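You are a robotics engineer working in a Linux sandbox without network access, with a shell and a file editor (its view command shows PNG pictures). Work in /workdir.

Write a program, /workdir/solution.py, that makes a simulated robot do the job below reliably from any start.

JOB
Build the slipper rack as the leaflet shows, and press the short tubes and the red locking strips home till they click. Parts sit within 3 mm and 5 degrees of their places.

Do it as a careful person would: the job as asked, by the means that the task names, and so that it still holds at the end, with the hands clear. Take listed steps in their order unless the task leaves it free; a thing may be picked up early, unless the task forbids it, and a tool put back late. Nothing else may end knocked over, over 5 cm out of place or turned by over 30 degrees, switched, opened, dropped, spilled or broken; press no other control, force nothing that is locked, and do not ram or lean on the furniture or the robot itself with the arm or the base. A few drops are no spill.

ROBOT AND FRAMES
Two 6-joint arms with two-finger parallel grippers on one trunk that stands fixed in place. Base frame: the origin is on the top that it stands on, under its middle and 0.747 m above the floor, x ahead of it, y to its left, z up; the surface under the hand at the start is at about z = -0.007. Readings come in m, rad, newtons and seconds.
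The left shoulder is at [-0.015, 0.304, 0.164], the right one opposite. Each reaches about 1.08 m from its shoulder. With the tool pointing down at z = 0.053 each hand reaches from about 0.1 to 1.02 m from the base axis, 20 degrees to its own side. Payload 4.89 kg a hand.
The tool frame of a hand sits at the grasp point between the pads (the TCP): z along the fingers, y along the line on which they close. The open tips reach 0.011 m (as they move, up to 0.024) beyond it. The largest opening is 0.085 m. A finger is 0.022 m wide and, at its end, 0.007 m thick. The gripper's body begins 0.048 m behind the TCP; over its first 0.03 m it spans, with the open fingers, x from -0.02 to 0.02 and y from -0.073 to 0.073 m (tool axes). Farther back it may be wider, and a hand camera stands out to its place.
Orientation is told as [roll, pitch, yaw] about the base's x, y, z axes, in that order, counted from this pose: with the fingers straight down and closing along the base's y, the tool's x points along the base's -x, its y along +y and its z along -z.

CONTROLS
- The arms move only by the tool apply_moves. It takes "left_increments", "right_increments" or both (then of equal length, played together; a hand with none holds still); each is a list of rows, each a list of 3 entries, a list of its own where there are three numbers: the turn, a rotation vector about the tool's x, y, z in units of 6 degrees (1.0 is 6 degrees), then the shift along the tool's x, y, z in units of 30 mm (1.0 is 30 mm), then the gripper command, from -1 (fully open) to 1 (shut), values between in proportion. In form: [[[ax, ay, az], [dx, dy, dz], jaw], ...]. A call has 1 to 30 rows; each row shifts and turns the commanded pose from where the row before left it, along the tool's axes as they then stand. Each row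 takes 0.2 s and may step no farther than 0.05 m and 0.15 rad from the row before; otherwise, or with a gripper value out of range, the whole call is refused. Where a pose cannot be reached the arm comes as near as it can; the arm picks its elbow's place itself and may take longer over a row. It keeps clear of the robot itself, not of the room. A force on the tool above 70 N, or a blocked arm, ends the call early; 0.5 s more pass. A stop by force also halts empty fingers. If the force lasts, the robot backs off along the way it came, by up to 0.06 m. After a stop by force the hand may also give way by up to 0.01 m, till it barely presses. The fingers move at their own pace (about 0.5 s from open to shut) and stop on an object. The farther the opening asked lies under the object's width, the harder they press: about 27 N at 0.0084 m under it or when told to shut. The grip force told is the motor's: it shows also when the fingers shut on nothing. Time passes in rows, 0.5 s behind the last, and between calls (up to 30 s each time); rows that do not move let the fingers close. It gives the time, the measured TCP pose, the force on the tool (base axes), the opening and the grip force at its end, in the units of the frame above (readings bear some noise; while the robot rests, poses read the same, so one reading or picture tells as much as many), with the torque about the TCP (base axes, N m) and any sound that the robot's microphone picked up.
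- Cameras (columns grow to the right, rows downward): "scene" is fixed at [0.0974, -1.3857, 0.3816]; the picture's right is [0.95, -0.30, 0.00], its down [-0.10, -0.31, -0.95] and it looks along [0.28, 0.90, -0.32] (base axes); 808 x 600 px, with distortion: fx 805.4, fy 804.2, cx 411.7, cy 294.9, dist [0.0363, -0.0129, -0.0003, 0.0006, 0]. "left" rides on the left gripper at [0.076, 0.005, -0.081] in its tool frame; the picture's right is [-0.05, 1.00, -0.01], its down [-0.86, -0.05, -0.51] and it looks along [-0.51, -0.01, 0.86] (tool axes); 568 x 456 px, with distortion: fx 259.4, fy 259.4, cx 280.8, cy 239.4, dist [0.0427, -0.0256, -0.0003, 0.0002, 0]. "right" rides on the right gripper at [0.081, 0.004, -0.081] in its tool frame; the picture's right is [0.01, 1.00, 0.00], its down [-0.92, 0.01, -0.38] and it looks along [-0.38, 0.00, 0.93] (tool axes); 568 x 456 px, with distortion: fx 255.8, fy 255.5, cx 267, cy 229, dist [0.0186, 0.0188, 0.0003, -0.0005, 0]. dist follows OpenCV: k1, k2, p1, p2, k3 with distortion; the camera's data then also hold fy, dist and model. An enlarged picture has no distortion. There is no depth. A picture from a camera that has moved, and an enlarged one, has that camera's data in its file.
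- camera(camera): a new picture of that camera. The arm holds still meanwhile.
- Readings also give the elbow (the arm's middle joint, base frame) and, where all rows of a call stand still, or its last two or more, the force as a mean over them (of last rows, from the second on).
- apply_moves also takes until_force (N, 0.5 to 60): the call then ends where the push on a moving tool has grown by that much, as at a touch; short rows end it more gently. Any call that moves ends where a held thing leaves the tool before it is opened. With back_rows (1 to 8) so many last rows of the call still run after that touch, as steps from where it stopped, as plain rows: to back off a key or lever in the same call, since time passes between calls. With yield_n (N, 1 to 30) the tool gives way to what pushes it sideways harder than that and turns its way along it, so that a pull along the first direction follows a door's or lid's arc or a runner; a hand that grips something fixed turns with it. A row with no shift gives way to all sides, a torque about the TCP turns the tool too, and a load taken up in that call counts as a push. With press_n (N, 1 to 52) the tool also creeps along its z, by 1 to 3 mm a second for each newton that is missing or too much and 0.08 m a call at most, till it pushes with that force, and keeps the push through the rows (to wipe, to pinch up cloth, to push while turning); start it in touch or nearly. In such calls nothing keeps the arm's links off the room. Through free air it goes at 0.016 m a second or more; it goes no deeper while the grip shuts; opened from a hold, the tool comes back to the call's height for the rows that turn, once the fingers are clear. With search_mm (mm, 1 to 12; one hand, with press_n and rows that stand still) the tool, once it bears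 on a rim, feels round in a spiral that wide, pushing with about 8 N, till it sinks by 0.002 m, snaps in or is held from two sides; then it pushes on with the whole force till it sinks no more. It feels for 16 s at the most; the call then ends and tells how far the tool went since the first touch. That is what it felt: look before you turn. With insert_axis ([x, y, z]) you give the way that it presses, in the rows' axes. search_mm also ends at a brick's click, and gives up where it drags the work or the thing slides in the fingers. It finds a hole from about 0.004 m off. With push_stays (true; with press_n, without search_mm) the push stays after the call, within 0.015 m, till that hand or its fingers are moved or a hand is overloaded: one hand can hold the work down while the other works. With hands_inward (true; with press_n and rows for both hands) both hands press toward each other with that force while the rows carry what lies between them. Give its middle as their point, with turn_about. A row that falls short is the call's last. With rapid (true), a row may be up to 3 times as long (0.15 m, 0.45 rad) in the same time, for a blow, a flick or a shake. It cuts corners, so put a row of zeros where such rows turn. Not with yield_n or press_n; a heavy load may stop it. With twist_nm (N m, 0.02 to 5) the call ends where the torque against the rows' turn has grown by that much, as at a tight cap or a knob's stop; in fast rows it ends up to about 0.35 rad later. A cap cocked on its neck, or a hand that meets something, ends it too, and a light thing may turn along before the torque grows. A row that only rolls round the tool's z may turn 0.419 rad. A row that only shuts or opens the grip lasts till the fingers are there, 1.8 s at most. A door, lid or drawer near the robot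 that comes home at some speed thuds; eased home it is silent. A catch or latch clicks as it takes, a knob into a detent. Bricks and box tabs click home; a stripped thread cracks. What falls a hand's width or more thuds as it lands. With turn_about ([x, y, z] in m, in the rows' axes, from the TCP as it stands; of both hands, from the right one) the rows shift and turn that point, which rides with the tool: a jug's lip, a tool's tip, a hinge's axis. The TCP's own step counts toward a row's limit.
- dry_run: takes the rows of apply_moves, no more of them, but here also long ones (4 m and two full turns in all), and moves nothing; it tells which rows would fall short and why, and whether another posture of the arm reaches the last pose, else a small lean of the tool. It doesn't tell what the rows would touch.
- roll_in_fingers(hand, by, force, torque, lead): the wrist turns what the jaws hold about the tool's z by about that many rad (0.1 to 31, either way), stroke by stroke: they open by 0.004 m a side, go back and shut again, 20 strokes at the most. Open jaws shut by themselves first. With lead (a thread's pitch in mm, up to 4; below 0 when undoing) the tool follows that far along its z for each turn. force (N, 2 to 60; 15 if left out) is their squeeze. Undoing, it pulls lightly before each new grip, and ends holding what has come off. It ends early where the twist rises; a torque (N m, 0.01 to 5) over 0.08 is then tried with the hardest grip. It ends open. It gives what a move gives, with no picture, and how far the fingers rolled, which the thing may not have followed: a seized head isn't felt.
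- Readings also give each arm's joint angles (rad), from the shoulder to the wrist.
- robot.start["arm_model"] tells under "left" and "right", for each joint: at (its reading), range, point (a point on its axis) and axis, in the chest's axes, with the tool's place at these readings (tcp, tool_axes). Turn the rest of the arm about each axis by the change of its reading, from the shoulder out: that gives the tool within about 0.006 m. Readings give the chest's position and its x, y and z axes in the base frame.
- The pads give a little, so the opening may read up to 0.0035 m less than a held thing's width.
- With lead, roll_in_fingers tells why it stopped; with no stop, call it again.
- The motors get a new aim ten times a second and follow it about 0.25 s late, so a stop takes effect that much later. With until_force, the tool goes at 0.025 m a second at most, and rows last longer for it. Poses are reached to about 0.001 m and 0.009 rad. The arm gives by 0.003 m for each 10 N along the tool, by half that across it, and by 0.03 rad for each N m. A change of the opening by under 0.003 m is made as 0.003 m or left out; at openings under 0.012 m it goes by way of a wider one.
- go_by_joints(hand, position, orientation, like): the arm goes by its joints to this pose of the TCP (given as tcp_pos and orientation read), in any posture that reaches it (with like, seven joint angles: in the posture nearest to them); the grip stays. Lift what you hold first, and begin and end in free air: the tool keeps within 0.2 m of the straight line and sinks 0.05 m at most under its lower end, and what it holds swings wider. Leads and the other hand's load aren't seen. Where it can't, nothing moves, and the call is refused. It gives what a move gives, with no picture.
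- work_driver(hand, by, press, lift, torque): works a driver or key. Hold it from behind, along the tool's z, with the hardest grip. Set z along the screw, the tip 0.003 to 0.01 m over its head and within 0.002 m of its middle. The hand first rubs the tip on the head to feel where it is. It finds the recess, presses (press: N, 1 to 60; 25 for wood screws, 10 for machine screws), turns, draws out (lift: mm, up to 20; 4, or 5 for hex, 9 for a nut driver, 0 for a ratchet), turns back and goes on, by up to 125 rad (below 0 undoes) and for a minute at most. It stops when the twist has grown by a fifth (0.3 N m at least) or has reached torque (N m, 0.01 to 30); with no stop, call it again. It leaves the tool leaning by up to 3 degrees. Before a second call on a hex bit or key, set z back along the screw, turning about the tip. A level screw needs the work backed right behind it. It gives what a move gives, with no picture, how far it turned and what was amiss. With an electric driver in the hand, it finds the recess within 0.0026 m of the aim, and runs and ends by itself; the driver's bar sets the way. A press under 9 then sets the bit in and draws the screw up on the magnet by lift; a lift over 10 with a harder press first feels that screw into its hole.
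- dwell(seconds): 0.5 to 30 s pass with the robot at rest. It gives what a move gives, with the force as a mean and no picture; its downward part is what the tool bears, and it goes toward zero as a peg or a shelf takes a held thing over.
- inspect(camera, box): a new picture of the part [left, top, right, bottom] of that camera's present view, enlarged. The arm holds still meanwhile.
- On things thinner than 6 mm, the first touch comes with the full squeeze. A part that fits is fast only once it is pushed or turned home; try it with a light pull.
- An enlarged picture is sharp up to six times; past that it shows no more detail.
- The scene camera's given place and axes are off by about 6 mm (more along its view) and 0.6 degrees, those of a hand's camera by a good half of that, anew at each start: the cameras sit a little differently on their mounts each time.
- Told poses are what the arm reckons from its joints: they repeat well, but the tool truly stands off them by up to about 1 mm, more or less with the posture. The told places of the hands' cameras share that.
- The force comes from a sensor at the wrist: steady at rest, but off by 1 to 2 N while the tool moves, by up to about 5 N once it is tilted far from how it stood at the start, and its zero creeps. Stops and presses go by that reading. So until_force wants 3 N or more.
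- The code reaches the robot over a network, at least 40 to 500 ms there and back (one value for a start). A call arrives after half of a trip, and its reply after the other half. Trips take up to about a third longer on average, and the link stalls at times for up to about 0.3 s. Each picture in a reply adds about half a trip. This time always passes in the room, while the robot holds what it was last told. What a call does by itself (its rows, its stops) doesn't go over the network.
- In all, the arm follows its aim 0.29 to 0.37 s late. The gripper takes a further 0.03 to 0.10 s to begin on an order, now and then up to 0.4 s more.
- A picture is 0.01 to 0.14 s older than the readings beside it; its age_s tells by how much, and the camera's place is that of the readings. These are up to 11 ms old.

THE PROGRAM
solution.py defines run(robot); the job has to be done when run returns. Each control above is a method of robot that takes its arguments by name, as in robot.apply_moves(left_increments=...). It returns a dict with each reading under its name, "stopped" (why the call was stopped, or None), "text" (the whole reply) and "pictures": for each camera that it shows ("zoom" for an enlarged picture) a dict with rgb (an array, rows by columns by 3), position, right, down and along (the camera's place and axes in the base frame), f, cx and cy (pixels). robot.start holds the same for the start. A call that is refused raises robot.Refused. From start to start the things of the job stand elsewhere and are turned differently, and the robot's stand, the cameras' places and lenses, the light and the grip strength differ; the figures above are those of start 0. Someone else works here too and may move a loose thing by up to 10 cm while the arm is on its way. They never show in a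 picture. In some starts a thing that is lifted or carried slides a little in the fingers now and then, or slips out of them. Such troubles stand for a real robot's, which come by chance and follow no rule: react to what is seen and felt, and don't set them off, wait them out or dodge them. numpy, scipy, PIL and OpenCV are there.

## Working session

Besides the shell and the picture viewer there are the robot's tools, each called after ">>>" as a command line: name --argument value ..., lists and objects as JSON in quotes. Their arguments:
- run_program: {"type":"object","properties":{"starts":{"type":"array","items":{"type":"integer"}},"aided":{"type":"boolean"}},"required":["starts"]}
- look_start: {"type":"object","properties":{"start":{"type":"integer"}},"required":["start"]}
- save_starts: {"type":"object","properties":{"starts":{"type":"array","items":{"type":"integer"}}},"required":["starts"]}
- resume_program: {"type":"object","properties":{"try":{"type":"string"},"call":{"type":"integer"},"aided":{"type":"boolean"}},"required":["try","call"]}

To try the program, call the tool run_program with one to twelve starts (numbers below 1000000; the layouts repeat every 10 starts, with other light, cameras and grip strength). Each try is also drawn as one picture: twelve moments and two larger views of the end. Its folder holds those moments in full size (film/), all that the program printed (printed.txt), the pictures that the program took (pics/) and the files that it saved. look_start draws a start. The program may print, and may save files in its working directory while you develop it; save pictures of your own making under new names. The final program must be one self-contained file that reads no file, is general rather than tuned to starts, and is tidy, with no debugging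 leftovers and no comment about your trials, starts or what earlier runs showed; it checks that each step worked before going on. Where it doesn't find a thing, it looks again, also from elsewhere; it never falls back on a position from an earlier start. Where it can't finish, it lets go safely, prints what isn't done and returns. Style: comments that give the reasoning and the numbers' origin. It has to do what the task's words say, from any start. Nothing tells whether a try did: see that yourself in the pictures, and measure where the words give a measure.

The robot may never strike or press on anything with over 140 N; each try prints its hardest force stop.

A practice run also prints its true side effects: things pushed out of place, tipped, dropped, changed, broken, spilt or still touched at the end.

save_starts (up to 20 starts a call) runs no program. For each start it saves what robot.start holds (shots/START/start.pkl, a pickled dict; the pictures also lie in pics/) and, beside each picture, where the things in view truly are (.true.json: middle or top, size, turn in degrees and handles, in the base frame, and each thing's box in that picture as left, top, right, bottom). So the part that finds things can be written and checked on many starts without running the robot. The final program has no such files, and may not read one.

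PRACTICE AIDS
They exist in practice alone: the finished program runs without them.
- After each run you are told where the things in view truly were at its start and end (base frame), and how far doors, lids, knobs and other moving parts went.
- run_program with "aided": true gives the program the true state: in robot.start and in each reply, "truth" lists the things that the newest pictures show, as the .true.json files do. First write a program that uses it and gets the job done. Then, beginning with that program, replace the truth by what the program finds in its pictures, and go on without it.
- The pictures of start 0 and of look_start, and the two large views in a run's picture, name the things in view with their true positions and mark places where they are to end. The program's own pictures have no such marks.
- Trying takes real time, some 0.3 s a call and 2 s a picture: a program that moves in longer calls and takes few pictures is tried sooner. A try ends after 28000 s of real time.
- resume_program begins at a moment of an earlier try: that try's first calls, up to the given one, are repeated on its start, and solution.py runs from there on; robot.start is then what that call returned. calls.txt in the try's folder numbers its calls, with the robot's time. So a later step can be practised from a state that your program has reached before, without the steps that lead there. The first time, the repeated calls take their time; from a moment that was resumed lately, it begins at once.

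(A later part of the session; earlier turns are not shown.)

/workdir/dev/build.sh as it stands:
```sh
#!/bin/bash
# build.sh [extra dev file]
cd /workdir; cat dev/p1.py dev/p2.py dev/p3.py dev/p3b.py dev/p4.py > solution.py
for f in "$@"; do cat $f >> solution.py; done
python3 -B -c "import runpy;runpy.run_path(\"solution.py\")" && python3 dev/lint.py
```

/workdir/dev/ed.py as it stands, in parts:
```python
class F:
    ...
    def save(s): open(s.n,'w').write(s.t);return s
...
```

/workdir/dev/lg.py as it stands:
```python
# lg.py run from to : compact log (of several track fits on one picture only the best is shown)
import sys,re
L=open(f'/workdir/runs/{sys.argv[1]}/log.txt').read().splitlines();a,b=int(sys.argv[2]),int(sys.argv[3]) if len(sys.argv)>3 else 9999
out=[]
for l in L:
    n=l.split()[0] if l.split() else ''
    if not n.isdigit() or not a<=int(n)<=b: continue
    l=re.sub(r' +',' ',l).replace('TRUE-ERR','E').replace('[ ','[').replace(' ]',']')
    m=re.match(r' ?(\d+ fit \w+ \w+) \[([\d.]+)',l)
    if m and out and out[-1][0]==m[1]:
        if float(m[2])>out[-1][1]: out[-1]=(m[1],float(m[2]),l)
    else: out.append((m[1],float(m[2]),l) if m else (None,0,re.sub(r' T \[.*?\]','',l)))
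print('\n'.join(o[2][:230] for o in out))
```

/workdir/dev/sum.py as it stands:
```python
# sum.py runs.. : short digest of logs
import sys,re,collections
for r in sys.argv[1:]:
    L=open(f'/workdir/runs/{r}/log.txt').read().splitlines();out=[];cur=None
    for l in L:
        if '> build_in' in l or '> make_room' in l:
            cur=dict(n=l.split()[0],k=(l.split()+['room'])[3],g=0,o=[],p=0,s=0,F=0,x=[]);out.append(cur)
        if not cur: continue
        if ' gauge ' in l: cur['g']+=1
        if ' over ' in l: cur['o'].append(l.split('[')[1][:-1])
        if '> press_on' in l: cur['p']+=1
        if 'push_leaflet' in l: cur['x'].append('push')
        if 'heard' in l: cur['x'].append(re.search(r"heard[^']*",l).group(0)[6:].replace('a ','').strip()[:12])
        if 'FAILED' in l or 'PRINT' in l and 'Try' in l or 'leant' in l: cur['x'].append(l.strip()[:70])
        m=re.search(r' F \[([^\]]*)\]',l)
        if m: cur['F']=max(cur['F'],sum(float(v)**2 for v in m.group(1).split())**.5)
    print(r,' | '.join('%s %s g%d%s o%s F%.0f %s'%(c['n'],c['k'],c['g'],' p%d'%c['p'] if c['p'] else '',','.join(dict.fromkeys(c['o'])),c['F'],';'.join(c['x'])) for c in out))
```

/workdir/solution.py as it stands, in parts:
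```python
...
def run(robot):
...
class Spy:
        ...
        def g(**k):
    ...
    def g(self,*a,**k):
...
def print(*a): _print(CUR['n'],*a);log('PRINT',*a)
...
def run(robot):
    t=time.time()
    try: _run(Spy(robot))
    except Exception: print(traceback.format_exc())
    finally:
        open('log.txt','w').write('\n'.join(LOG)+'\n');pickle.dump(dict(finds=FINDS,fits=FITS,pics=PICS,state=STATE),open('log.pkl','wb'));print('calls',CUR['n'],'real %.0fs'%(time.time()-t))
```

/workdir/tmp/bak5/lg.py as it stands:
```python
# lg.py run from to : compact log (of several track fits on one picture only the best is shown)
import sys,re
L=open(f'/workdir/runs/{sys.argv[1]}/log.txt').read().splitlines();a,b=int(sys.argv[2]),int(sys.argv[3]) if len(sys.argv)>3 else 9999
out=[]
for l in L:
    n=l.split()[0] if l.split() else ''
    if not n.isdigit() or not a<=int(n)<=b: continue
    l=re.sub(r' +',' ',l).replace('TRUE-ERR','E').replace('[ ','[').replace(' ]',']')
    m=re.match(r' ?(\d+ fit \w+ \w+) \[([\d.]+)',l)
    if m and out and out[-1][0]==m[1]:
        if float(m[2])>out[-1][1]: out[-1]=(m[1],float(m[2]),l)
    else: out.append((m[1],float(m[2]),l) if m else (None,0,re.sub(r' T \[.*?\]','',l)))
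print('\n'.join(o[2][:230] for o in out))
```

>>> run_program --starts '[110,111,112,113,114,115,116,117,118,119,106,126]' --aided true

```text
start 110: the program ran to its end; ended at 583 s after 287 calls; force stops 0; side effects: none; picture: runs/040_start110/film.png
truly, at the start (base frame, m): slipper rack base middle [0.36, -0.397, 0.015], turned -81.0 degrees; side bar middle [0.371, -0.662, 0.015], turned -87.0 degrees; side bar middle [0.362, -0.718, 0.015], turned -85.0 degrees; long tube middle [0.325, -0.005, 0.012], turned -169.0 degrees; long tube middle [0.333, -0.048, 0.012], turned -169.0 degrees; long tube middle [0.342, -0.094, 0.012], turned -169.0 degrees; long tube middle [0.351, -0.138, 0.012], turned -169.0 degrees; long tube middle [0.359, -0.183, 0.012], turned -169.0 degrees; short tube middle [0.266, -0.617, 0.074], turned -124.0 degrees; short tube middle [0.315, -0.613, 0.074], turned 39.0 degrees; short tube middle [0.365, -0.609, 0.074], turned 168.0 degrees; short tube middle [0.414, -0.605, 0.074], turned -121.0 degrees; locking strip middle [0.441, -0.759, 0.0], turned -80.0 degrees; locking strip middle [0.448, -0.845, 0.0], turned -89.0 degrees; kitchen roll middle [0.596, 0.199, 0.108], turned -18.0 degrees; brown mailer left lid wing middle [0.27, -0.969, -0.005], turned to 0.0 degrees (shut 90.0, open 0.0)
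truly, at the end (base frame, m): slipper rack base middle [0.372, -0.392, 0.015], turned -83.0 degrees; side bar middle [0.354, -0.245, 0.162], turned -83.0 degrees; side bar middle [0.391, -0.541, 0.162], turned 97.0 degrees; long tube middle [0.3, -0.402, 0.17], turned 97.0 degrees; long tube middle [0.336, -0.396, 0.17], turned 97.0 degrees; long tube middle [0.373, -0.393, 0.17], turned -83.0 degrees; long tube middle [0.409, -0.389, 0.169], turned 97.0 degrees; long tube middle [0.446, -0.384, 0.169], turned 97.0 degrees; short tube middle [0.493, -0.527, 0.084], turned 42.0 degrees; short tube middle [0.252, -0.257, 0.084], turned 13.0 degrees; short tube middle [0.289, -0.553, 0.084], turned 84.0 degrees; locking strip middle [0.354, -0.245, 0.184], turned 97.0 degrees; locking strip middle [0.391, -0.541, 0.184], turned 97.0 degrees; kitchen roll middle [0.596, 0.199, 0.108], turned -18.0 degrees; tube rest middle [0.343, -0.094, 0.003], turned -79.0 degrees; leaflet middle [0.588, 0.516, 0.126], turned -86.0 degrees
truly, parts that move: brown mailer left lid wing turns from 90 (shut) to 0 (open) degrees: 0 at the start, 0 to 0 on the way, 0 at the end; brown mailer left back ear turns from 90 (shut) to 0 (open) degrees: 0 at the start, 0 to 0 on the way, 0 at the end; brown mailer tuck flap turns from 90 (shut) to 0 (open) degrees: -0 at the start, -0 to -0 on the way, -0 at the end
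287 The rack is built.
287 calls 287 real 669s

start 111: the program ran to its end; ended at 585 s after 302 calls; force stops 0; side effects: none; picture: runs/040_start111/film.png
truly, at the start (base frame, m): slipper rack base middle [0.367, -0.314, 0.012], turned -96.0 degrees; side bar middle [0.242, -0.589, 0.012], turned -89.0 degrees; side bar middle [0.356, -0.631, 0.012], turned -74.0 degrees; long tube middle [0.323, 0.059, 0.01], turned -168.0 degrees; long tube middle [0.331, 0.018, 0.01], turned -168.0 degrees; long tube middle [0.34, -0.023, 0.01], turned -168.0 degrees; long tube middle [0.349, -0.064, 0.01], turned -168.0 degrees; long tube middle [0.358, -0.105, 0.01], turned -168.0 degrees; short tube middle [0.214, -0.515, 0.067], turned -25.0 degrees; short tube middle [0.26, -0.513, 0.067], turned -106.0 degrees; short tube middle [0.306, -0.511, 0.067], turned 148.0 degrees; short tube middle [0.352, -0.509, 0.067], turned 58.0 degrees; locking strip middle [0.38, -0.689, -0.002], turned -83.0 degrees; locking strip middle [0.316, -0.784, -0.002], turned -69.0 degrees; leaflet middle [0.607, -0.293, 0.125], turned -91.0 degrees; tube holder middle [0.283, -0.512, 0.005], turned -87.0 degrees
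truly, at the end (base frame, m): slipper rack base middle [0.407, -0.307, 0.012], turned -91.0 degrees; side bar middle [0.404, -0.445, 0.148], turned 89.0 degrees; side bar middle [0.41, -0.169, 0.148], turned -91.0 degrees; long tube middle [0.339, -0.306, 0.155], turned 89.0 degrees; long tube middle [0.374, -0.306, 0.155], turned -91.0 degrees; long tube middle [0.408, -0.306, 0.155], turned -91.0 degrees; long tube middle [0.441, -0.308, 0.155], turned 89.0 degrees; long tube middle [0.475, -0.307, 0.155], turned -91.0 degrees; short tube middle [0.499, -0.447, 0.076], turned -110.0 degrees; short tube middle [0.315, -0.167, 0.076], turned -171.0 degrees; short tube middle [0.31, -0.443, 0.076], turned 55.0 degrees; locking strip middle [0.41, -0.169, 0.168], turned -91.0 degrees; locking strip middle [0.404, -0.445, 0.168], turned -91.0 degrees; leaflet middle [0.628, -0.293, 0.125], turned -91.0 degrees; tube rest middle [0.341, -0.026, 0.001], turned -77.0 degrees; peg middle [0.363, 0.348, 0.004], turned -87.0 degrees
truly, parts that move: brown mailer left inner wall turns from 90 (shut) to 0 (open) degrees: 0 at the start, 0 to 0 on the way, 0 at the end; brown mailer left back ear turns from 90 (shut) to 0 (open) degrees: 0 at the start, 0 to 0 on the way, 0 at the end; brown mailer back wall turns from 90 (shut) to 0 (open) degrees: -0 at the start, -0 to -0 on the way, -0 at the end; brown mailer left wall top turns from 90 (shut) to 0 (open) degrees: 0 at the start, 0 to 0 on the way, 0 at the end
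302 The rack is built.
302 calls 302 real 695s

start 112: the program ran to its end; ended at 612 s after 280 calls; force stops 0; side effects: none; picture: runs/040_start112/film.png
truly, at the start (base frame, m): slipper rack base middle [0.267, -0.418, 0.013], turned -91.0 degrees; side bar middle [0.163, -0.712, 0.013], turned -88.0 degrees; side bar middle [0.208, -0.758, 0.013], turned -88.0 degrees; long tube middle [0.449, -0.08, 0.011], turned 158.0 degrees; long tube middle [0.433, -0.119, 0.011], turned 158.0 degrees; long tube middle [0.417, -0.158, 0.011], turned 158.0 degrees; long tube middle [0.401, -0.197, 0.011], turned 158.0 degrees; long tube middle [0.385, -0.235, 0.011], turned 158.0 degrees; short tube middle [0.179, -0.633, 0.068], turned -136.0 degrees; short tube middle [0.225, -0.634, 0.068], turned 174.0 degrees; short tube middle [0.271, -0.636, 0.068], turned -141.0 degrees; short tube middle [0.317, -0.637, 0.068], turned 144.0 degrees; locking strip middle [0.13, -0.831, -0.001], turned -112.0 degrees; locking strip middle [0.226, -0.921, -0.001], turned -112.0 degrees; washing-up liquid middle [0.394, -0.872, 0.106], turned -123.0 degrees; kitchen roll middle [0.573, -0.957, 0.108], turned -170.0 degrees
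truly, at the end (base frame, m): slipper rack base middle [0.36, -0.433, 0.013], turned -95.0 degrees; side bar middle [0.373, -0.295, 0.15], turned -95.0 degrees; side bar middle [0.348, -0.571, 0.15], turned 85.0 degrees; long tube middle [0.293, -0.427, 0.157], turned -95.0 degrees; long tube middle [0.327, -0.43, 0.157], turned 85.0 degrees; long tube middle [0.36, -0.433, 0.157], turned 85.0 degrees; long tube middle [0.394, -0.436, 0.157], turned 85.0 degrees; long tube middle [0.428, -0.44, 0.157], turned -95.0 degrees; short tube middle [0.468, -0.304, 0.078], turned 62.0 degrees; short tube middle [0.442, -0.58, 0.078], turned 58.0 degrees; short tube middle [0.278, -0.287, 0.078], turned 58.0 degrees; short tube middle [0.253, -0.562, 0.078], turned -18.0 degrees; locking strip middle [0.373, -0.295, 0.17], turned -95.0 degrees; locking strip middle [0.348, -0.571, 0.17], turned -95.0 degrees; tube rest middle [0.416, -0.159, 0.002], turned -112.0 degrees; leaflet middle [0.661, 0.421, 0.126], turned -96.0 degrees
truly, parts that move: brown mailer left lid wing turns from 90 (shut) to 0 (open) degrees: 0 at the start, 0 to 0 on the way, 0 at the end; brown mailer left inner wall turns from 90 (shut) to 0 (open) degrees: 0 at the start, 0 to 0 on the way, 0 at the end
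280 The rack is built.
280 calls 280 real 662s

start 113: the program ran to its end; ended at 652 s after 282 calls; force stops 0; side effects: none; picture: runs/040_start113/film.png
truly, at the start (base frame, m): slipper rack base middle [0.306, -0.391, 0.009], turned -88.0 degrees; side bar middle [0.226, -0.663, 0.009], turned -87.0 degrees; side bar middle [0.185, -0.715, 0.009], turned -92.0 degrees; long tube middle [0.339, -0.037, 0.007], turned 170.0 degrees; long tube middle [0.332, -0.076, 0.007], turned 170.0 degrees; long tube middle [0.325, -0.117, 0.007], turned 170.0 degrees; long tube middle [0.318, -0.155, 0.007], turned 170.0 degrees; long tube middle [0.311, -0.195, 0.007], turned 170.0 degrees; short tube middle [0.18, -0.585, 0.062], turned 115.0 degrees; short tube middle [0.224, -0.586, 0.062], turned -63.0 degrees; short tube middle [0.269, -0.586, 0.062], turned -133.0 degrees; short tube middle [0.313, -0.587, 0.062], turned -160.0 degrees; locking strip middle [0.196, -0.764, -0.004], turned -95.0 degrees; locking strip middle [0.139, -0.813, -0.004], turned -108.0 degrees; kitchen roll middle [0.415, -0.916, 0.105], turned -129.0 degrees; washing-up liquid middle [0.602, -0.895, 0.103], turned 87.0 degrees
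truly, at the end (base frame, m): slipper rack base middle [0.367, -0.392, 0.009], turned -90.0 degrees; side bar middle [0.367, -0.259, 0.14], turned -90.0 degrees; side bar middle [0.366, -0.525, 0.14], turned 90.0 degrees; long tube middle [0.301, -0.392, 0.147], turned -90.0 degrees; long tube middle [0.334, -0.392, 0.147], turned -90.0 degrees; long tube middle [0.367, -0.392, 0.147], turned 90.0 degrees; long tube middle [0.399, -0.392, 0.147], turned 90.0 degrees; long tube middle [0.432, -0.392, 0.147], turned -90.0 degrees; short tube middle [0.458, -0.26, 0.071], turned -87.0 degrees; short tube middle [0.458, -0.525, 0.071], turned -175.0 degrees; short tube middle [0.275, -0.259, 0.071], turned 71.0 degrees; short tube middle [0.275, -0.525, 0.071], turned 44.0 degrees; locking strip middle [0.366, -0.525, 0.16], turned -90.0 degrees; locking strip middle [0.367, -0.259, 0.16], turned 90.0 degrees; tube rest middle [0.325, -0.118, -0.001], turned -100.0 degrees; leaflet middle [0.593, 0.495, 0.123], turned -92.0 degrees
truly, parts that move: brown mailer tuck flap turns from 90 (shut) to 0 (open) degrees: -0 at the start, -0 to -0 on the way, -0 at the end; brown mailer left lid wing turns from 90 (shut) to 0 (open) degrees: 0 at the start, 0 to 0 on the way, 0 at the end; brown mailer left back ear turns from 90 (shut) to 0 (open) degrees: 0 at the start, 0 to 0 on the way, 0 at the end
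282 The rack is built.
282 calls 282 real 703s

start 114: the program ran to its end; ended at 759 s after 409 calls; force stops 0; side effects: none; picture: runs/040_start114/film.png
truly, at the start (base frame, m): slipper rack base middle [0.293, -0.43, 0.01], turned -85.0 degrees; side bar middle [0.245, -0.705, 0.011], turned -88.0 degrees; side bar middle [0.247, -0.75, 0.011], turned -90.0 degrees; long tube middle [0.386, -0.051, 0.008], turned 178.0 degrees; long tube middle [0.385, -0.091, 0.008], turned 178.0 degrees; long tube middle [0.384, -0.134, 0.008], turned 178.0 degrees; long tube middle [0.383, -0.173, 0.008], turned 178.0 degrees; long tube middle [0.382, -0.213, 0.008], turned 178.0 degrees; short tube middle [0.219, -0.648, 0.064], turned 130.0 degrees; short tube middle [0.264, -0.646, 0.064], turned 6.0 degrees; short tube middle [0.308, -0.644, 0.064], turned -36.0 degrees; short tube middle [0.353, -0.642, 0.064], turned -161.0 degrees; locking strip middle [0.287, -0.812, -0.003], turned -92.0 degrees; locking strip middle [0.286, -0.946, -0.003], turned -114.0 degrees; tube rest middle [0.384, -0.133, 0.0], turned -92.0 degrees; kitchen roll middle [0.565, 0.12, 0.106], turned 177.0 degrees
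truly, at the end (base frame, m): slipper rack base middle [0.363, -0.424, 0.01], turned -91.0 degrees; side bar middle [0.366, -0.29, 0.142], turned -91.0 degrees; side bar middle [0.359, -0.558, 0.142], turned 89.0 degrees; long tube middle [0.297, -0.423, 0.149], turned 89.0 degrees; long tube middle [0.33, -0.423, 0.149], turned 88.0 degrees; long tube middle [0.363, -0.424, 0.149], turned 89.0 degrees; long tube middle [0.395, -0.425, 0.149], turned 89.0 degrees; long tube middle [0.429, -0.425, 0.149], turned -91.0 degrees; short tube middle [0.458, -0.293, 0.073], turned -32.0 degrees; short tube middle [0.452, -0.559, 0.073], turned -149.0 degrees; short tube middle [0.274, -0.288, 0.073], turned 162.0 degrees; short tube middle [0.268, -0.555, 0.073], turned -165.0 degrees; locking strip middle [0.359, -0.558, 0.162], turned 89.0 degrees; locking strip middle [0.366, -0.29, 0.162], turned 89.0 degrees; kitchen roll middle [0.565, 0.12, 0.106], turned 177.0 degrees; tube rest middle [0.384, -0.134, 0.0], turned -91.0 degrees
truly, parts that move: brown mailer left lid wing turns from 90 (shut) to 0 (open) degrees: 0 at the start, 0 to 0 on the way, 0 at the end; brown mailer left back ear turns from 90 (shut) to 0 (open) degrees: 0 at the start, 0 to 0 on the way, 0 at the end
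152 Trying again: a bar was not where it had been.
182 Trying again: a part slipped out of the fingers.
322 Trying again: a part slipped out of the fingers.
377 Trying again: a part slipped out of the fingers.
409 The rack is built.
409 calls 409 real 848s

start 115: the program ran to its end; ended at 623 s after 331 calls; force stops 0; side effects: none; picture: runs/040_start115/film.png
truly, at the start (base frame, m): slipper rack base middle [0.281, -0.409, 0.01], turned -94.0 degrees; side bar middle [0.269, -0.696, 0.011], turned -95.0 degrees; side bar middle [0.259, -0.752, 0.011], turned -92.0 degrees; long tube middle [0.423, -0.061, 0.008], turned -169.0 degrees; long tube middle [0.43, -0.1, 0.008], turned -169.0 degrees; long tube middle [0.438, -0.139, 0.008], turned -169.0 degrees; long tube middle [0.446, -0.177, 0.008], turned -169.0 degrees; long tube middle [0.453, -0.216, 0.008], turned -169.0 degrees; short tube middle [0.21, -0.631, 0.062], turned 15.0 degrees; short tube middle [0.254, -0.632, 0.062], turned 161.0 degrees; short tube middle [0.297, -0.633, 0.062], turned 117.0 degrees; short tube middle [0.34, -0.633, 0.062], turned -53.0 degrees; locking strip middle [0.295, -0.811, -0.003], turned -97.0 degrees; locking strip middle [0.199, -0.864, -0.003], turned -100.0 degrees; washing-up liquid middle [0.519, -0.903, 0.104], turned 42.0 degrees; shine brush middle [0.314, 0.074, 0.014], turned 41.0 degrees
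truly, at the end (base frame, m): slipper rack base middle [0.364, -0.415, 0.01], turned -93.0 degrees; side bar middle [0.37, -0.285, 0.138], turned -93.0 degrees; side bar middle [0.357, -0.545, 0.138], turned 87.0 degrees; long tube middle [0.3, -0.411, 0.145], turned -93.0 degrees; long tube middle [0.332, -0.413, 0.145], turned 87.0 degrees; long tube middle [0.363, -0.414, 0.145], turned -93.0 degrees; long tube middle [0.396, -0.417, 0.145], turned -93.0 degrees; long tube middle [0.427, -0.419, 0.145], turned -93.0 degrees; short tube middle [0.46, -0.29, 0.071], turned 12.0 degrees; short tube middle [0.446, -0.549, 0.071], turned -156.0 degrees; short tube middle [0.282, -0.281, 0.071], turned -43.0 degrees; short tube middle [0.268, -0.54, 0.071], turned 147.0 degrees; locking strip middle [0.357, -0.545, 0.157], turned -93.0 degrees; locking strip middle [0.37, -0.285, 0.157], turned 87.0 degrees; tube rest middle [0.438, -0.14, 0.0], turned -79.0 degrees; leaflet middle [0.637, 0.462, 0.124], turned -92.0 degrees
truly, parts that move: brown mailer left lid wing turns from 90 (shut) to 0 (open) degrees: 0 at the start, 0 to 0 on the way, 0 at the end; brown mailer left inner wall turns from 90 (shut) to 0 (open) degrees: 0 at the start, 0 to 0 on the way, 0 at the end; brown mailer left back ear turns from 90 (shut) to 0 (open) degrees: 0 at the start, 0 to 0 on the way, 0 at the end
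280 Trying again: a strip was not where it had been.
331 The rack is built.
331 calls 331 real 716s

start 116: the program ran to its end; ended at 661 s after 340 calls; force stops 0; side effects: none; picture: runs/040_start116/film.png
truly, at the start (base frame, m): slipper rack base middle [0.307, -0.337, 0.015], turned -96.0 degrees; side bar middle [0.324, -0.601, 0.015], turned -91.0 degrees; side bar middle [0.283, -0.653, 0.015], turned -89.0 degrees; long tube middle [0.382, 0.03, 0.012], turned 169.0 degrees; long tube middle [0.374, -0.01, 0.012], turned 169.0 degrees; long tube middle [0.366, -0.052, 0.012], turned 169.0 degrees; long tube middle [0.359, -0.09, 0.012], turned 169.0 degrees; long tube middle [0.351, -0.13, 0.012], turned 169.0 degrees; short tube middle [0.213, -0.535, 0.068], turned -134.0 degrees; short tube middle [0.257, -0.539, 0.068], turned 93.0 degrees; short tube middle [0.302, -0.543, 0.068], turned -131.0 degrees; short tube middle [0.346, -0.547, 0.068], turned -134.0 degrees; locking strip middle [0.273, -0.71, 0.001], turned -84.0 degrees; locking strip middle [0.23, -0.798, 0.001], turned -78.0 degrees; kitchen roll middle [0.351, -0.953, 0.11], turned 29.0 degrees; tube rest middle [0.366, -0.051, 0.004], turned -101.0 degrees
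truly, at the end (base frame, m): slipper rack base middle [0.382, -0.335, 0.015], turned -87.0 degrees; side bar middle [0.376, -0.201, 0.147], turned -88.0 degrees; side bar middle [0.388, -0.469, 0.147], turned 93.0 degrees; long tube middle [0.316, -0.339, 0.153], turned -88.0 degrees; long tube middle [0.349, -0.336, 0.154], turned -88.0 degrees; long tube middle [0.381, -0.335, 0.153], turned 93.0 degrees; long tube middle [0.415, -0.334, 0.153], turned -87.0 degrees; long tube middle [0.447, -0.332, 0.153], turned -87.0 degrees; short tube middle [0.468, -0.198, 0.077], turned -59.0 degrees; short tube middle [0.48, -0.465, 0.077], turned 100.0 degrees; short tube middle [0.284, -0.206, 0.077], turned 126.0 degrees; short tube middle [0.296, -0.473, 0.077], turned 76.0 degrees; locking strip middle [0.376, -0.201, 0.166], turned 92.0 degrees; locking strip middle [0.388, -0.469, 0.166], turned 93.0 degrees; tube rest middle [0.366, -0.052, 0.004], turned -101.0 degrees; peg middle [0.391, 0.307, 0.007], turned -91.0 degrees
truly, parts that move: brown mailer left lid wing turns from 90 (shut) to 0 (open) degrees: 0 at the start, 0 to 0 on the way, 0 at the end
57 Trying again: a base was not where it had been.
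218 Trying again: a part slipped out of the fingers.
340 The rack is built.
340 calls 340 real 754s

start 117: the program ran to its end; ended at 668 s after 279 calls; force stops 0; side effects: none; picture: runs/040_start117/film.png
truly, at the start (base frame, m): slipper rack base middle [0.318, -0.366, 0.014], turned -76.0 degrees; side bar middle [0.363, -0.641, 0.014], turned -90.0 degrees; side bar middle [0.389, -0.689, 0.014], turned -88.0 degrees; long tube middle [0.245, 0.02, 0.012], turned -179.0 degrees; long tube middle [0.245, -0.019, 0.012], turned -179.0 degrees; long tube middle [0.246, -0.059, 0.012], turned -179.0 degrees; long tube middle [0.247, -0.097, 0.012], turned -179.0 degrees; long tube middle [0.248, -0.136, 0.012], turned -179.0 degrees; short tube middle [0.281, -0.587, 0.065], turned -9.0 degrees; short tube middle [0.324, -0.585, 0.065], turned 167.0 degrees; short tube middle [0.366, -0.583, 0.065], turned -26.0 degrees; short tube middle [0.409, -0.582, 0.065], turned 24.0 degrees; locking strip middle [0.314, -0.747, 0.001], turned -91.0 degrees; locking strip middle [0.35, -0.866, 0.001], turned -125.0 degrees; brown mailer left inner wall middle [0.235, -0.976, -0.003], turned to 0.0 degrees (shut 90.0, open 0.0); brown mailer left wall top middle [0.23, -1.01, -0.003], turned to 0.0 degrees (shut 90.0, open 0.0)
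truly, at the end (base frame, m): slipper rack base middle [0.354, -0.346, 0.014], turned -76.0 degrees; side bar middle [0.322, -0.222, 0.14], turned -76.0 degrees; side bar middle [0.386, -0.471, 0.14], turned 104.0 degrees; long tube middle [0.293, -0.362, 0.147], turned 104.0 degrees; long tube middle [0.323, -0.354, 0.147], turned 104.0 degrees; long tube middle [0.354, -0.346, 0.147], turned 104.0 degrees; long tube middle [0.385, -0.339, 0.147], turned -76.0 degrees; long tube middle [0.415, -0.331, 0.147], turned -76.0 degrees; short tube middle [0.408, -0.201, 0.073], turned -154.0 degrees; short tube middle [0.471, -0.449, 0.073], turned 21.0 degrees; short tube middle [0.301, -0.492, 0.073], turned -122.0 degrees; locking strip middle [0.322, -0.222, 0.159], turned 105.0 degrees; locking strip middle [0.386, -0.471, 0.159], turned -75.0 degrees; tube rest middle [0.247, -0.06, 0.003], turned -88.0 degrees; peg middle [0.364, 0.272, 0.008], turned -86.0 degrees; peg rest middle [0.368, 0.248, 0.001], turned -86.0 degrees
truly, parts that move: brown mailer left inner wall turns from 90 (shut) to 0 (open) degrees: 0 at the start, 0 to 0 on the way, 0 at the end; brown mailer left wall top turns from 90 (shut) to 0 (open) degrees: 0 at the start, 0 to 0 on the way, 0 at the end; brown mailer left back ear turns from 90 (shut) to 0 (open) degrees: 0 at the start, 0 to 0 on the way, 0 at the end
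279 The rack is built.
279 calls 279 real 707s

start 118: the program ran to its end; ended at 726 s after 357 calls; force stops 0; side effects: none; picture: runs/040_start118/film.png
truly, at the start (base frame, m): slipper rack base middle [0.257, -0.381, 0.016], turned -95.0 degrees; side bar middle [0.199, -0.659, 0.016], turned -92.0 degrees; side bar middle [0.217, -0.714, 0.016], turned -95.0 degrees; long tube middle [0.382, -0.001, 0.014], turned 177.0 degrees; long tube middle [0.38, -0.043, 0.014], turned 177.0 degrees; long tube middle [0.378, -0.087, 0.014], turned 177.0 degrees; long tube middle [0.376, -0.131, 0.014], turned 177.0 degrees; long tube middle [0.374, -0.174, 0.014], turned 177.0 degrees; short tube middle [0.135, -0.588, 0.073], turned 70.0 degrees; short tube middle [0.182, -0.59, 0.073], turned -53.0 degrees; short tube middle [0.23, -0.593, 0.073], turned 42.0 degrees; short tube middle [0.278, -0.596, 0.073], turned -115.0 degrees; locking strip middle [0.12, -0.757, 0.001], turned -95.0 degrees; locking strip middle [0.192, -0.851, 0.001], turned -68.0 degrees; kitchen roll middle [0.354, -0.968, 0.11], turned -165.0 degrees; tube rest middle [0.378, -0.088, 0.005], turned -93.0 degrees
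truly, at the end (base frame, m): slipper rack base middle [0.377, -0.393, 0.016], turned -97.0 degrees; side bar middle [0.396, -0.25, 0.158], turned -97.0 degrees; side bar middle [0.359, -0.536, 0.158], turned 83.0 degrees; long tube middle [0.307, -0.384, 0.165], turned -97.0 degrees; long tube middle [0.343, -0.388, 0.165], turned 83.0 degrees; long tube middle [0.377, -0.393, 0.165], turned -97.0 degrees; long tube middle [0.413, -0.398, 0.165], turned 83.0 degrees; long tube middle [0.448, -0.402, 0.165], turned 83.0 degrees; short tube middle [0.494, -0.263, 0.083], turned 179.0 degrees; short tube middle [0.457, -0.548, 0.083], turned 149.0 degrees; short tube middle [0.298, -0.238, 0.083], turned -74.0 degrees; short tube middle [0.261, -0.523, 0.083], turned 93.0 degrees; locking strip middle [0.396, -0.25, 0.179], turned 83.0 degrees; locking strip middle [0.359, -0.536, 0.179], turned -97.0 degrees; tube rest middle [0.378, -0.091, 0.005], turned -92.0 degrees; leaflet middle [0.612, 0.487, 0.128], turned -94.0 degrees
truly, parts that move: brown mailer left lid wing turns from 90 (shut) to 0 (open) degrees: 0 at the start, 0 to 0 on the way, 0 at the end; brown mailer left inner wall turns from 90 (shut) to 0 (open) degrees: 0 at the start, 0 to 0 on the way, 0 at the end
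81 Trying again: a part slipped out of the fingers.
357 The rack is built.
357 calls 357 real 781s

start 119: the program ran to its end; ended at 706 s after 396 calls; force stops 0; side effects: none; picture: runs/040_start119/film.png
truly, at the start (base frame, m): slipper rack base middle [0.378, -0.308, 0.01], turned -90.0 degrees; side bar middle [0.337, -0.555, 0.01], turned -92.0 degrees; side bar middle [0.366, -0.616, 0.01], turned -77.0 degrees; long tube middle [0.254, 0.06, 0.008], turned 174.0 degrees; long tube middle [0.249, 0.021, 0.008], turned 174.0 degrees; long tube middle [0.245, -0.019, 0.008], turned 174.0 degrees; long tube middle [0.24, -0.058, 0.008], turned 174.0 degrees; long tube middle [0.236, -0.097, 0.008], turned 174.0 degrees; short tube middle [0.287, -0.487, 0.062], turned 0.0 degrees; short tube middle [0.33, -0.495, 0.062], turned -107.0 degrees; short tube middle [0.372, -0.503, 0.062], turned 29.0 degrees; short tube middle [0.415, -0.511, 0.062], turned 54.0 degrees; locking strip middle [0.319, -0.708, -0.003], turned -106.0 degrees; locking strip middle [0.316, -0.787, -0.003], turned -125.0 degrees; washing-up liquid middle [0.139, -0.843, 0.104], turned 137.0 degrees; brown mailer left wall top middle [0.241, -0.961, -0.007], turned to 0.0 degrees (shut 90.0, open 0.0)
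truly, at the end (base frame, m): slipper rack base middle [0.406, -0.294, 0.01], turned -90.0 degrees; side bar middle [0.405, -0.424, 0.138], turned 90.0 degrees; side bar middle [0.406, -0.164, 0.138], turned -90.0 degrees; long tube middle [0.341, -0.294, 0.145], turned -90.0 degrees; long tube middle [0.373, -0.293, 0.145], turned -90.0 degrees; long tube middle [0.405, -0.295, 0.145], turned 90.0 degrees; long tube middle [0.437, -0.294, 0.145], turned 90.0 degrees; long tube middle [0.47, -0.294, 0.145], turned -90.0 degrees; short tube middle [0.495, -0.165, 0.07], turned -102.0 degrees; short tube middle [0.495, -0.424, 0.07], turned 104.0 degrees; short tube middle [0.316, -0.164, 0.07], turned -73.0 degrees; short tube middle [0.316, -0.424, 0.07], turned 65.0 degrees; locking strip middle [0.406, -0.164, 0.157], turned 90.0 degrees; locking strip middle [0.405, -0.424, 0.157], turned 90.0 degrees; leaflet middle [0.621, -0.258, 0.124], turned -88.0 degrees; peg middle [0.365, 0.304, 0.004], turned -88.0 degrees
truly, parts that move: brown mailer left wall top turns from 90 (shut) to 0 (open) degrees: 0 at the start, 0 to 0 on the way, 0 at the end; brown mailer left back ear turns from 90 (shut) to 0 (open) degrees: 0 at the start, 0 to 0 on the way, 0 at the end; brown mailer left inner wall turns from 90 (shut) to 0 (open) degrees: 0 at the start, 0 to 0 on the way, 0 at the end
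168 Trying again: a bar was not where it had been.
176 Trying again: a part slipped out of the fingers.
224 Trying again: a part slipped out of the fingers.
396 The rack is built.
396 calls 396 real 836s

start 106: the program ran to its end; ended at 620 s after 306 calls; force stops 0; side effects: none; picture: runs/040_start106/film.png
truly, at the start (base frame, m): slipper rack base middle [0.307, -0.337, 0.015], turned -96.0 degrees; side bar middle [0.324, -0.601, 0.015], turned -91.0 degrees; side bar middle [0.283, -0.653, 0.015], turned -89.0 degrees; long tube middle [0.382, 0.03, 0.012], turned 169.0 degrees; long tube middle [0.374, -0.01, 0.012], turned 169.0 degrees; long tube middle [0.366, -0.052, 0.012], turned 169.0 degrees; long tube middle [0.359, -0.09, 0.012], turned 169.0 degrees; long tube middle [0.351, -0.13, 0.012], turned 169.0 degrees; short tube middle [0.213, -0.535, 0.068], turned -134.0 degrees; short tube middle [0.257, -0.539, 0.068], turned 93.0 degrees; short tube middle [0.302, -0.543, 0.068], turned -131.0 degrees; short tube middle [0.346, -0.547, 0.068], turned -134.0 degrees; locking strip middle [0.273, -0.71, 0.001], turned -84.0 degrees; locking strip middle [0.23, -0.798, 0.001], turned -78.0 degrees; kitchen roll middle [0.351, -0.953, 0.11], turned 29.0 degrees; tube rest middle [0.366, -0.051, 0.004], turned -101.0 degrees
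truly, at the end (base frame, m): slipper rack base middle [0.385, -0.337, 0.015], turned -89.0 degrees; side bar middle [0.383, -0.203, 0.147], turned -89.0 degrees; side bar middle [0.386, -0.47, 0.147], turned 91.0 degrees; long tube middle [0.319, -0.338, 0.154], turned -89.0 degrees; long tube middle [0.352, -0.337, 0.153], turned -89.0 degrees; long tube middle [0.384, -0.336, 0.153], turned 90.0 degrees; long tube middle [0.418, -0.336, 0.153], turned -89.0 degrees; long tube middle [0.45, -0.335, 0.153], turned -89.0 degrees; short tube middle [0.475, -0.202, 0.077], turned -58.0 degrees; short tube middle [0.478, -0.469, 0.077], turned -59.0 degrees; short tube middle [0.291, -0.204, 0.077], turned 124.0 degrees; short tube middle [0.294, -0.472, 0.077], turned 74.0 degrees; locking strip middle [0.386, -0.47, 0.166], turned 91.0 degrees; locking strip middle [0.383, -0.203, 0.166], turned -89.0 degrees; tube rest middle [0.366, -0.053, 0.004], turned -100.0 degrees; peg middle [0.389, 0.255, 0.007], turned -91.0 degrees
truly, parts that move: brown mailer left lid wing turns from 90 (shut) to 0 (open) degrees: 0 at the start, 0 to 0 on the way, 0 at the end; brown mailer left back ear turns from 90 (shut) to 0 (open) degrees: 0 at the start, 0 to 0 on the way, 0 at the end; brown mailer tuck flap turns from 90 (shut) to 0 (open) degrees: -0 at the start, -0 to -0 on the way, -0 at the end; brown mailer left inner wall turns from 90 (shut) to 0 (open) degrees: 0 at the start, 0 to 0 on the way, 0 at the end; brown mailer left wall top turns from 90 (shut) to 0 (open) degrees: 0 at the start, 0 to 0 on the way, 0 at the end
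306 The rack is built.
306 calls 306 real 751s

start 126: the program ran to its end; ended at 610 s after 280 calls; force stops 0; side effects: none; picture: runs/040_start126/film.png
truly, at the start (base frame, m): slipper rack base middle [0.307, -0.337, 0.015], turned -96.0 degrees; side bar middle [0.324, -0.601, 0.015], turned -91.0 degrees; side bar middle [0.283, -0.653, 0.015], turned -89.0 degrees; long tube middle [0.382, 0.03, 0.012], turned 169.0 degrees; long tube middle [0.374, -0.01, 0.012], turned 169.0 degrees; long tube middle [0.366, -0.052, 0.012], turned 169.0 degrees; long tube middle [0.359, -0.09, 0.012], turned 169.0 degrees; long tube middle [0.351, -0.13, 0.012], turned 169.0 degrees; short tube middle [0.213, -0.535, 0.068], turned -134.0 degrees; short tube middle [0.257, -0.539, 0.068], turned 93.0 degrees; short tube middle [0.302, -0.543, 0.068], turned -131.0 degrees; short tube middle [0.346, -0.547, 0.068], turned -134.0 degrees; locking strip middle [0.273, -0.71, 0.001], turned -84.0 degrees; locking strip middle [0.23, -0.798, 0.001], turned -78.0 degrees; kitchen roll middle [0.351, -0.953, 0.11], turned 29.0 degrees; brown mailer left lid wing middle [0.253, -1.05, -0.003], turned to 0.0 degrees (shut 90.0, open 0.0)
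truly, at the end (base frame, m): slipper rack base middle [0.385, -0.337, 0.015], turned -89.0 degrees; side bar middle [0.381, -0.203, 0.147], turned -89.0 degrees; side bar middle [0.388, -0.47, 0.147], turned 91.0 degrees; long tube middle [0.319, -0.338, 0.153], turned -88.0 degrees; long tube middle [0.352, -0.337, 0.153], turned -89.0 degrees; long tube middle [0.385, -0.337, 0.153], turned 92.0 degrees; long tube middle [0.418, -0.335, 0.153], turned -89.0 degrees; long tube middle [0.45, -0.336, 0.153], turned -88.0 degrees; short tube middle [0.473, -0.201, 0.077], turned -60.0 degrees; short tube middle [0.48, -0.468, 0.077], turned -58.0 degrees; short tube middle [0.289, -0.205, 0.077], turned 123.0 degrees; short tube middle [0.296, -0.473, 0.077], turned 75.0 degrees; locking strip middle [0.381, -0.203, 0.166], turned -89.0 degrees; locking strip middle [0.388, -0.47, 0.166], turned 92.0 degrees; tube rest middle [0.366, -0.052, 0.004], turned -100.0 degrees; peg middle [0.391, 0.307, 0.007], turned -91.0 degrees
truly, parts that move: brown mailer left lid wing turns from 90 (shut) to 0 (open) degrees: 0 at the start, 0 to 0 on the way, 0 at the end; brown mailer left back ear turns from 90 (shut) to 0 (open) degrees: 0 at the start, 0 to 0 on the way, 0 at the end; brown mailer tuck flap turns from 90 (shut) to 0 (open) degrees: -0 at the start, -0 to -0 on the way, -0 at the end; brown mailer left inner wall turns from 90 (shut) to 0 (open) degrees: 0 at the start, 0 to 0 on the way, 0 at the end
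280 The rack is built.
280 calls 280 real 655s
```

```bash
cd /workdir; dev/build.sh >/dev/null; cp solution.py tmp/solution_040.py; cat > dev/odd.py <<'E'
# odd.py runs.. : only the steps that were not plain
import sys,subprocess,re
for l in subprocess.run(['python3','/workdir/dev/sum.py']+sys.argv[1:],capture_output=True,text=True).stdout.splitlines():
    r,l=l.split(' ',1);o=[]
    for s in l.split(' | '):
        if 'PRINT' in s or 'FAILED' in s or 'leant' in s or ',' in s or re.search(r' g[3-9]| p[2-9]|F[5-9]\d',s) or 'thud' in s: o.append(s.replace('PRINT Trying again: ',''))
    print(r,' | '.join(o))
E
python3 dev/odd.py $(ls runs | grep ^040)
```

```text
040_start106 251 strip g1 p1 o1.0 F54 snap
040_start110 
040_start111 160 tube g2 o14.3,0.5 F2 
040_start112 
040_start113 
040_start114 122 bar g0 o F0 128   FAILED track bar;152 a bar was not where it had been. | 171 bar g0 o F1 182 a part slipped out of the fingers. | 312 strip g0 o F1 322 a part slipped out of the fingers. | 368 strip g0 o F1 377 a part slipped out of the fingers.
040_start115 246 strip g0 o F1 280 a strip was not where it had been.
040_start116 30 room g0 o F2 push;57 a base was not where it had been. | 208 tube g0 o F2 218 a part slipped out of the fingers.
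040_start117 
040_start118 69 post g0 o F1 thud;81 a part slipped out of the fingers.
040_start119 135 bar g0 o F2 168 a bar was not where it had been. | 168 bar g0 o F1 176 a part slipped out of the fingers. | 216 tube g0 o F1 224 a part slipped out of the fingers. | 338 strip g2 p1 o1.8 F53 snap
040_start126 
```

```bash
cd /workdir; python3 dev/lg.py 040_start115 246 285 | cut -c1-170; echo; python3 dev/lg.py 040_start116 30 70 | cut -c1-170; echo;  python3 dev/lg.py 040_start118 69 150 | cut -c1-170; echo;  python3 dev/lg.py 040_start119 135 170 | cut -c1-170
```

```text
246 seat tube True [0.95] [0.5 0.1 0.0 0.0 0.0 -1.1] E [0.1 -0.2 -0.1] dz 14
246 > build_in strip [0.0 -129.4 159.4]
248 hold [-23.2 0.0 25.5] stance [[-1.28, 0.45, 0.1, -0.0, 1.57, 1.98], [-0.88, 0.27, 0.25, -0.0, 1.57, -0.83]]
252 fit track strip [1.] [-0.1 0.3 -0.0 0.0 -0.0 -0.8] E [-0.3 0.7 0.6] 
253 mv [318.7 -813.4 17.9] F [-0.5 0.7 0.2] w [34.8] 
268 fit track strip [1. 0.65 1.] [0.1 0.1 -0.0 -0.0 -0.0 -0.8] E [0.2 0.1 0.6] 
268 truly [('[341.0 -732.0 -3.0]', 0)]
280 find strip True 1.59 [341.0 -730.9 -8.1] | 1.56 [341.1 -731.9 -8.4] | 0.65 [448.2 -739.2 -2.9] | 0.54 [311.8 -884.1 -2.9]
280 close 272 1.64 [1. 0.66 1.] [340.9 -731.1 -8.6] E [-0.2 0.3 0.0]
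280 locate strip None [36.6 84.0 0.0 -0.0 0.0 47.5] E [-0.1 0.9 0.6]
280 PRINT Trying again: a strip was not where it had been.
280 > build_in strip [0.0 -129.4 159.4]
282 hold [-23.2 0.0 25.5] stance [[-1.22, 0.38, 0.1, 0.0, 1.57, -1.15], [-0.88, 0.27, 0.25, -0.0, 1.57, -0.83]]
285 fit track strip [1.] [0.5 -0.6 -0.0 -0.0 0.0 0.7] E [0.3 0.2 0.6] 

 30 fit calibrate base [1. 1. 1. 1. 1. 1. 1.] [1.1 0.2 1.8 0.0 -0.0 -0.1] E [-0.1 0.0 0.5] 
 30 stock True [('base', '[306.9 -337.0]'), ('holder', '[279.7 -540.6]'), ('rest', '[366.1 -49.9]'), ('bar', '[283.0 -652.3]'), ('bar', '[324.0 -600.4]'), ('strip', '[230
 30 > make_room 
 30 > push_leaflet 
 34 mv [489.1 -396.5 52.8] F [0.2 0. 1.8] w [85.3] 
 35 mv [522.6 -400.4 63.1] F [-1.5 0. 1.2] w [85.3] 
 38 hold [69.7 0.0 45.5] stance [[-0.19, 0.3, 0.12, -0.0, 1.57, -1.66], [-0.13, 0.38, 0.12, -0.0, 1.57, -1.72]]
 41 fit track base [0.98] [-0.0 -0.5 1.1 -0.4 1.5 -1.0] E [-0.1 -0.4 1.6] 
 42 mv [376.2 -344.5 49.5] F [-0.2 -0.1 2.3] w [22.5] row 15 : F by as muc
 57 fit track base [1. 1. 1.] [0.2 0.2 0.0 0.1 0.1 0.1] E [0.3 0.6 0.6] 
 57 locate base None [77.9 29.9 -0.9 0.5 -1.4 65.4] E [0.3 0.6 0.6]
 57 PRINT Trying again: a base was not where it had been.
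 57 > make_room 
 59 hold [-69.7 0.0 45.5] stance [[-0.11, 0.24, 0.12, -0.0, 1.57, -1.64], [-0.22, 0.23, 0.12, -0.0, 1.57, -1.83]]
 63 fit track base [1.] [0.2 -0.6 0.8 -0.3 -1.1 -0.3] E [0.5 -0.0 1.4] 
 64 mv [318.0 -313.7 42.5] F [0.1 0.3 0.8] w [22.5] 
 66 mv [312.5 -338.9 42.4] F [0. 1.3 4.5] w [17.2] 
 69 fit track base [1.] [0.2 -0.1 0.7 -0.4 -1.2 -0.1] E [-0.2 -0.6 1.2] 
 69 > build_in post [92.0 133.7 81.4]

 69 > build_in post [98.9 -143.6 87.4]
 71 hold [46.9 0.0 0.0] stance [[-1.64, 0.16, 0.2, -0.0, 1.57, -1.98], [-0.64, 0.39, 0.21, 0.0, 1.57, 2.24]]
 75 fit track holder [1.] [0.2 0.2 -0.0 0.0 -0.0 1.5] E [0.5 0.0 -1.5] 
 76 mv [182.4 -590.5 118.4] F [0.2 0.2 -0.4] w [27.3] 
 78 > set_in [98.9 -143.6 87.4]
 81 mv [430.8 -563.7 373.8] F [0. -1.4 -0.2] w [0.0] ['heard: thud'] row 11 : the held thing left the tool; the commanded pose is now the measured one
 81 PRINT Trying again: a part slipped out of the fingers.
 93 truly [('[331.0 -683.0 4.0]', 90)]
105 find post True 1.49 [329.8 -684.2 3.7] | 0.77 [470.5 -526.1 97.4] | 0.59 [201.5 -587.4 91.9] | 0.56 [515.2 -757.1 33.4]
105 close 97 1.50 [0.84 1. 1.] [331.1 -683.9 2.0] E [0.1 -0.9 -2.0] tilt 90
105 locate post None [-69.7 -137.2 -109.1 -1303.9 1145.2 -1303.9] E [0.1 -0.9 -1.7] tilt 90
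105 > build_in post [98.9 -143.6 87.4]
105 > lay_out post [455.7 -546.0 82.2]
107 hold [-2.9 0.0 18.5] stance [[-1.14, 0.36, 0.1, -0.0, 1.57, -2.92], [-0.34, 0.29, 0.13, -0.0, 1.57, 0.79]]
112 mv [331.4 -687.1 20.1] F [0.4 -0.9 1.4] w [26.7] 
119 mv [374.5 -388.4 52.1] F [-0.6 -0.6 2.2] w [16.4] row 10 : F by as muc
133 fit track base [0.99 0.98 0.99] [0.1 -0.4 -0.2 -1.6 0.2 1.6] E [0.3 -0.3 -1.4] 
133 truly [('[378.0 -391.0 36.0]', 90)]
145 find post True 1.40 [377.6 -390.8 34.9] | 1.07 [386.1 -387.7 51.3] | 1.03 [385.4 -327.6 31.2] | 0.98 [415.3 -374.6 31.1]
145 close 137 1.54 [0.96 0.99 0.86] [377.6 -390.6 34.9] E [-0.4 0.4 -1.1] tilt 90
145 locate post None [0.4 1.3 1.3 0.8 -1.4 4.9] E [-0.4 0.4 -1.1] tilt 90
147 hold [64.9 0.0 19.1] stance [[-0.71, 0.44, 0.06, -0.75, 1.28, 0.3], [-0.98, 0.47, 0.16, -0.63, 1.09, -2.58]]

135 fit track base [0.98] [-0.5 0.1 1.1 0.3 1.1 -1.2] E [-0.5 -0.5 0.9] 
135 fit track bar [1.] [-0.0 -0.2 -0.4 0.5 -1.7 1.6] E [-0.8 0.1 0.1] 
135 > build_in bar [0.0 129.6 127.7]
137 hold [-16.0 0.0 32.0] stance [[-0.99, 0.33, 0.1, 0.0, 1.57, -1.22], [0.33, 0.39, 0.23, -0.0, 1.57, 0.33]]
141 fit track bar [1.] [0.5 -0.5 -0.0 0.0 -0.0 -2.1] E [0.3 0.3 -0.2] 
142 mv [350.2 -620.1 46.1] F [0.4 -0.3 1.5] w [34.9] row 12 : F by as muc
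156 fit track holder [1. 1. 1.] [-0.7 1.0 -0.0 0.0 0.0 -1.6] 
156 fit track strip [1. 0.66 0.98] [0.2 -0.3 -0.0 -0.0 -0.0 -2.7] E [0.2 0.9 -0.3] 
156 truly [('[320.0 -593.0 10.0]', 0)]
168 find bar True 1.81 [320.0 -592.3 -9.1] | 1.81 [320.0 -592.4 -9.1] | 1.81 [319.5 -590.4 -9.1] | 1.81 [320.4 -593.9 -8.9]
168 close 160 1.80 [1. 1. 1.] [319.8 -592.5 -9.2] E [-0.2 0.6 -0.4]
168 locate bar None [-40.0 33.1 0.0 0.0 0.0 -5.6] E [-0.2 0.5 -0.2]
168 PRINT Trying again: a bar was not where it had been.
168 > build_in bar [0.0 129.6 127.7]
170 hold [-16.0 0.0 32.0] stance [[-1.09, 0.27, 0.1, 0.0, 1.57, -1.31], [0.33, 0.39, 0.23, -0.0, 1.57, 0.33]]
```

```bash
cd /workdir; ls runs/040_start110/film | head -20; ls runs/040_start110/pics | head -20; ls runs | head -12; ls runs/001*/pics runs/002*/pics 2>/dev/null | head -40; du -sh runs
```

```text
00_0s.png
01_43s.png
02_78s.png
03_106s.png
04_136s.png
05_167s.png
06_220s.png
07_264s.png
08_329s.png
09_412s.png
10_486s.png
11_583s.png
000_left.json
000_left.png
000_right.json
000_right.png
000_scene.json
000_scene.png
006_right.json
006_right.png
010_right.json
010_right.png
013_right.json
013_right.png
017_right.json
017_right.png
020_right.json
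020_right.png
024_right.json
024_right.png
028_right.json
028_right.png
002_start4
003_start4
004_start7
004_start8
005_start10
006_start10
007_start10
008_start4
009_start1
009_start10
009_start2
009_start3
runs/002_start4/pics:
000_left.json
000_left.png
000_right.json
000_right.png
000_scene.json
000_scene.png
2.6G	runs
```

```bash
cd /workdir; python3 - <<'E'
from PIL import Image
ims=[Image.open(f'runs/040_start{n}/film/00_0s.png') for n in (110,111,113,115,117,118)]
print(ims[0].size)
W,H=ims[0].size
o=Image.new('RGB',(3*520,2*380))
for i,im in enumerate(ims):
    o.paste(im.crop((int(W*.33),0,int(W*.9),int(H*.55))).resize((520,380),Image.LANCZOS),(i%3*520,i//3*380))
o.save('tmp/a.png')
E
```

```text
(640, 400)
```

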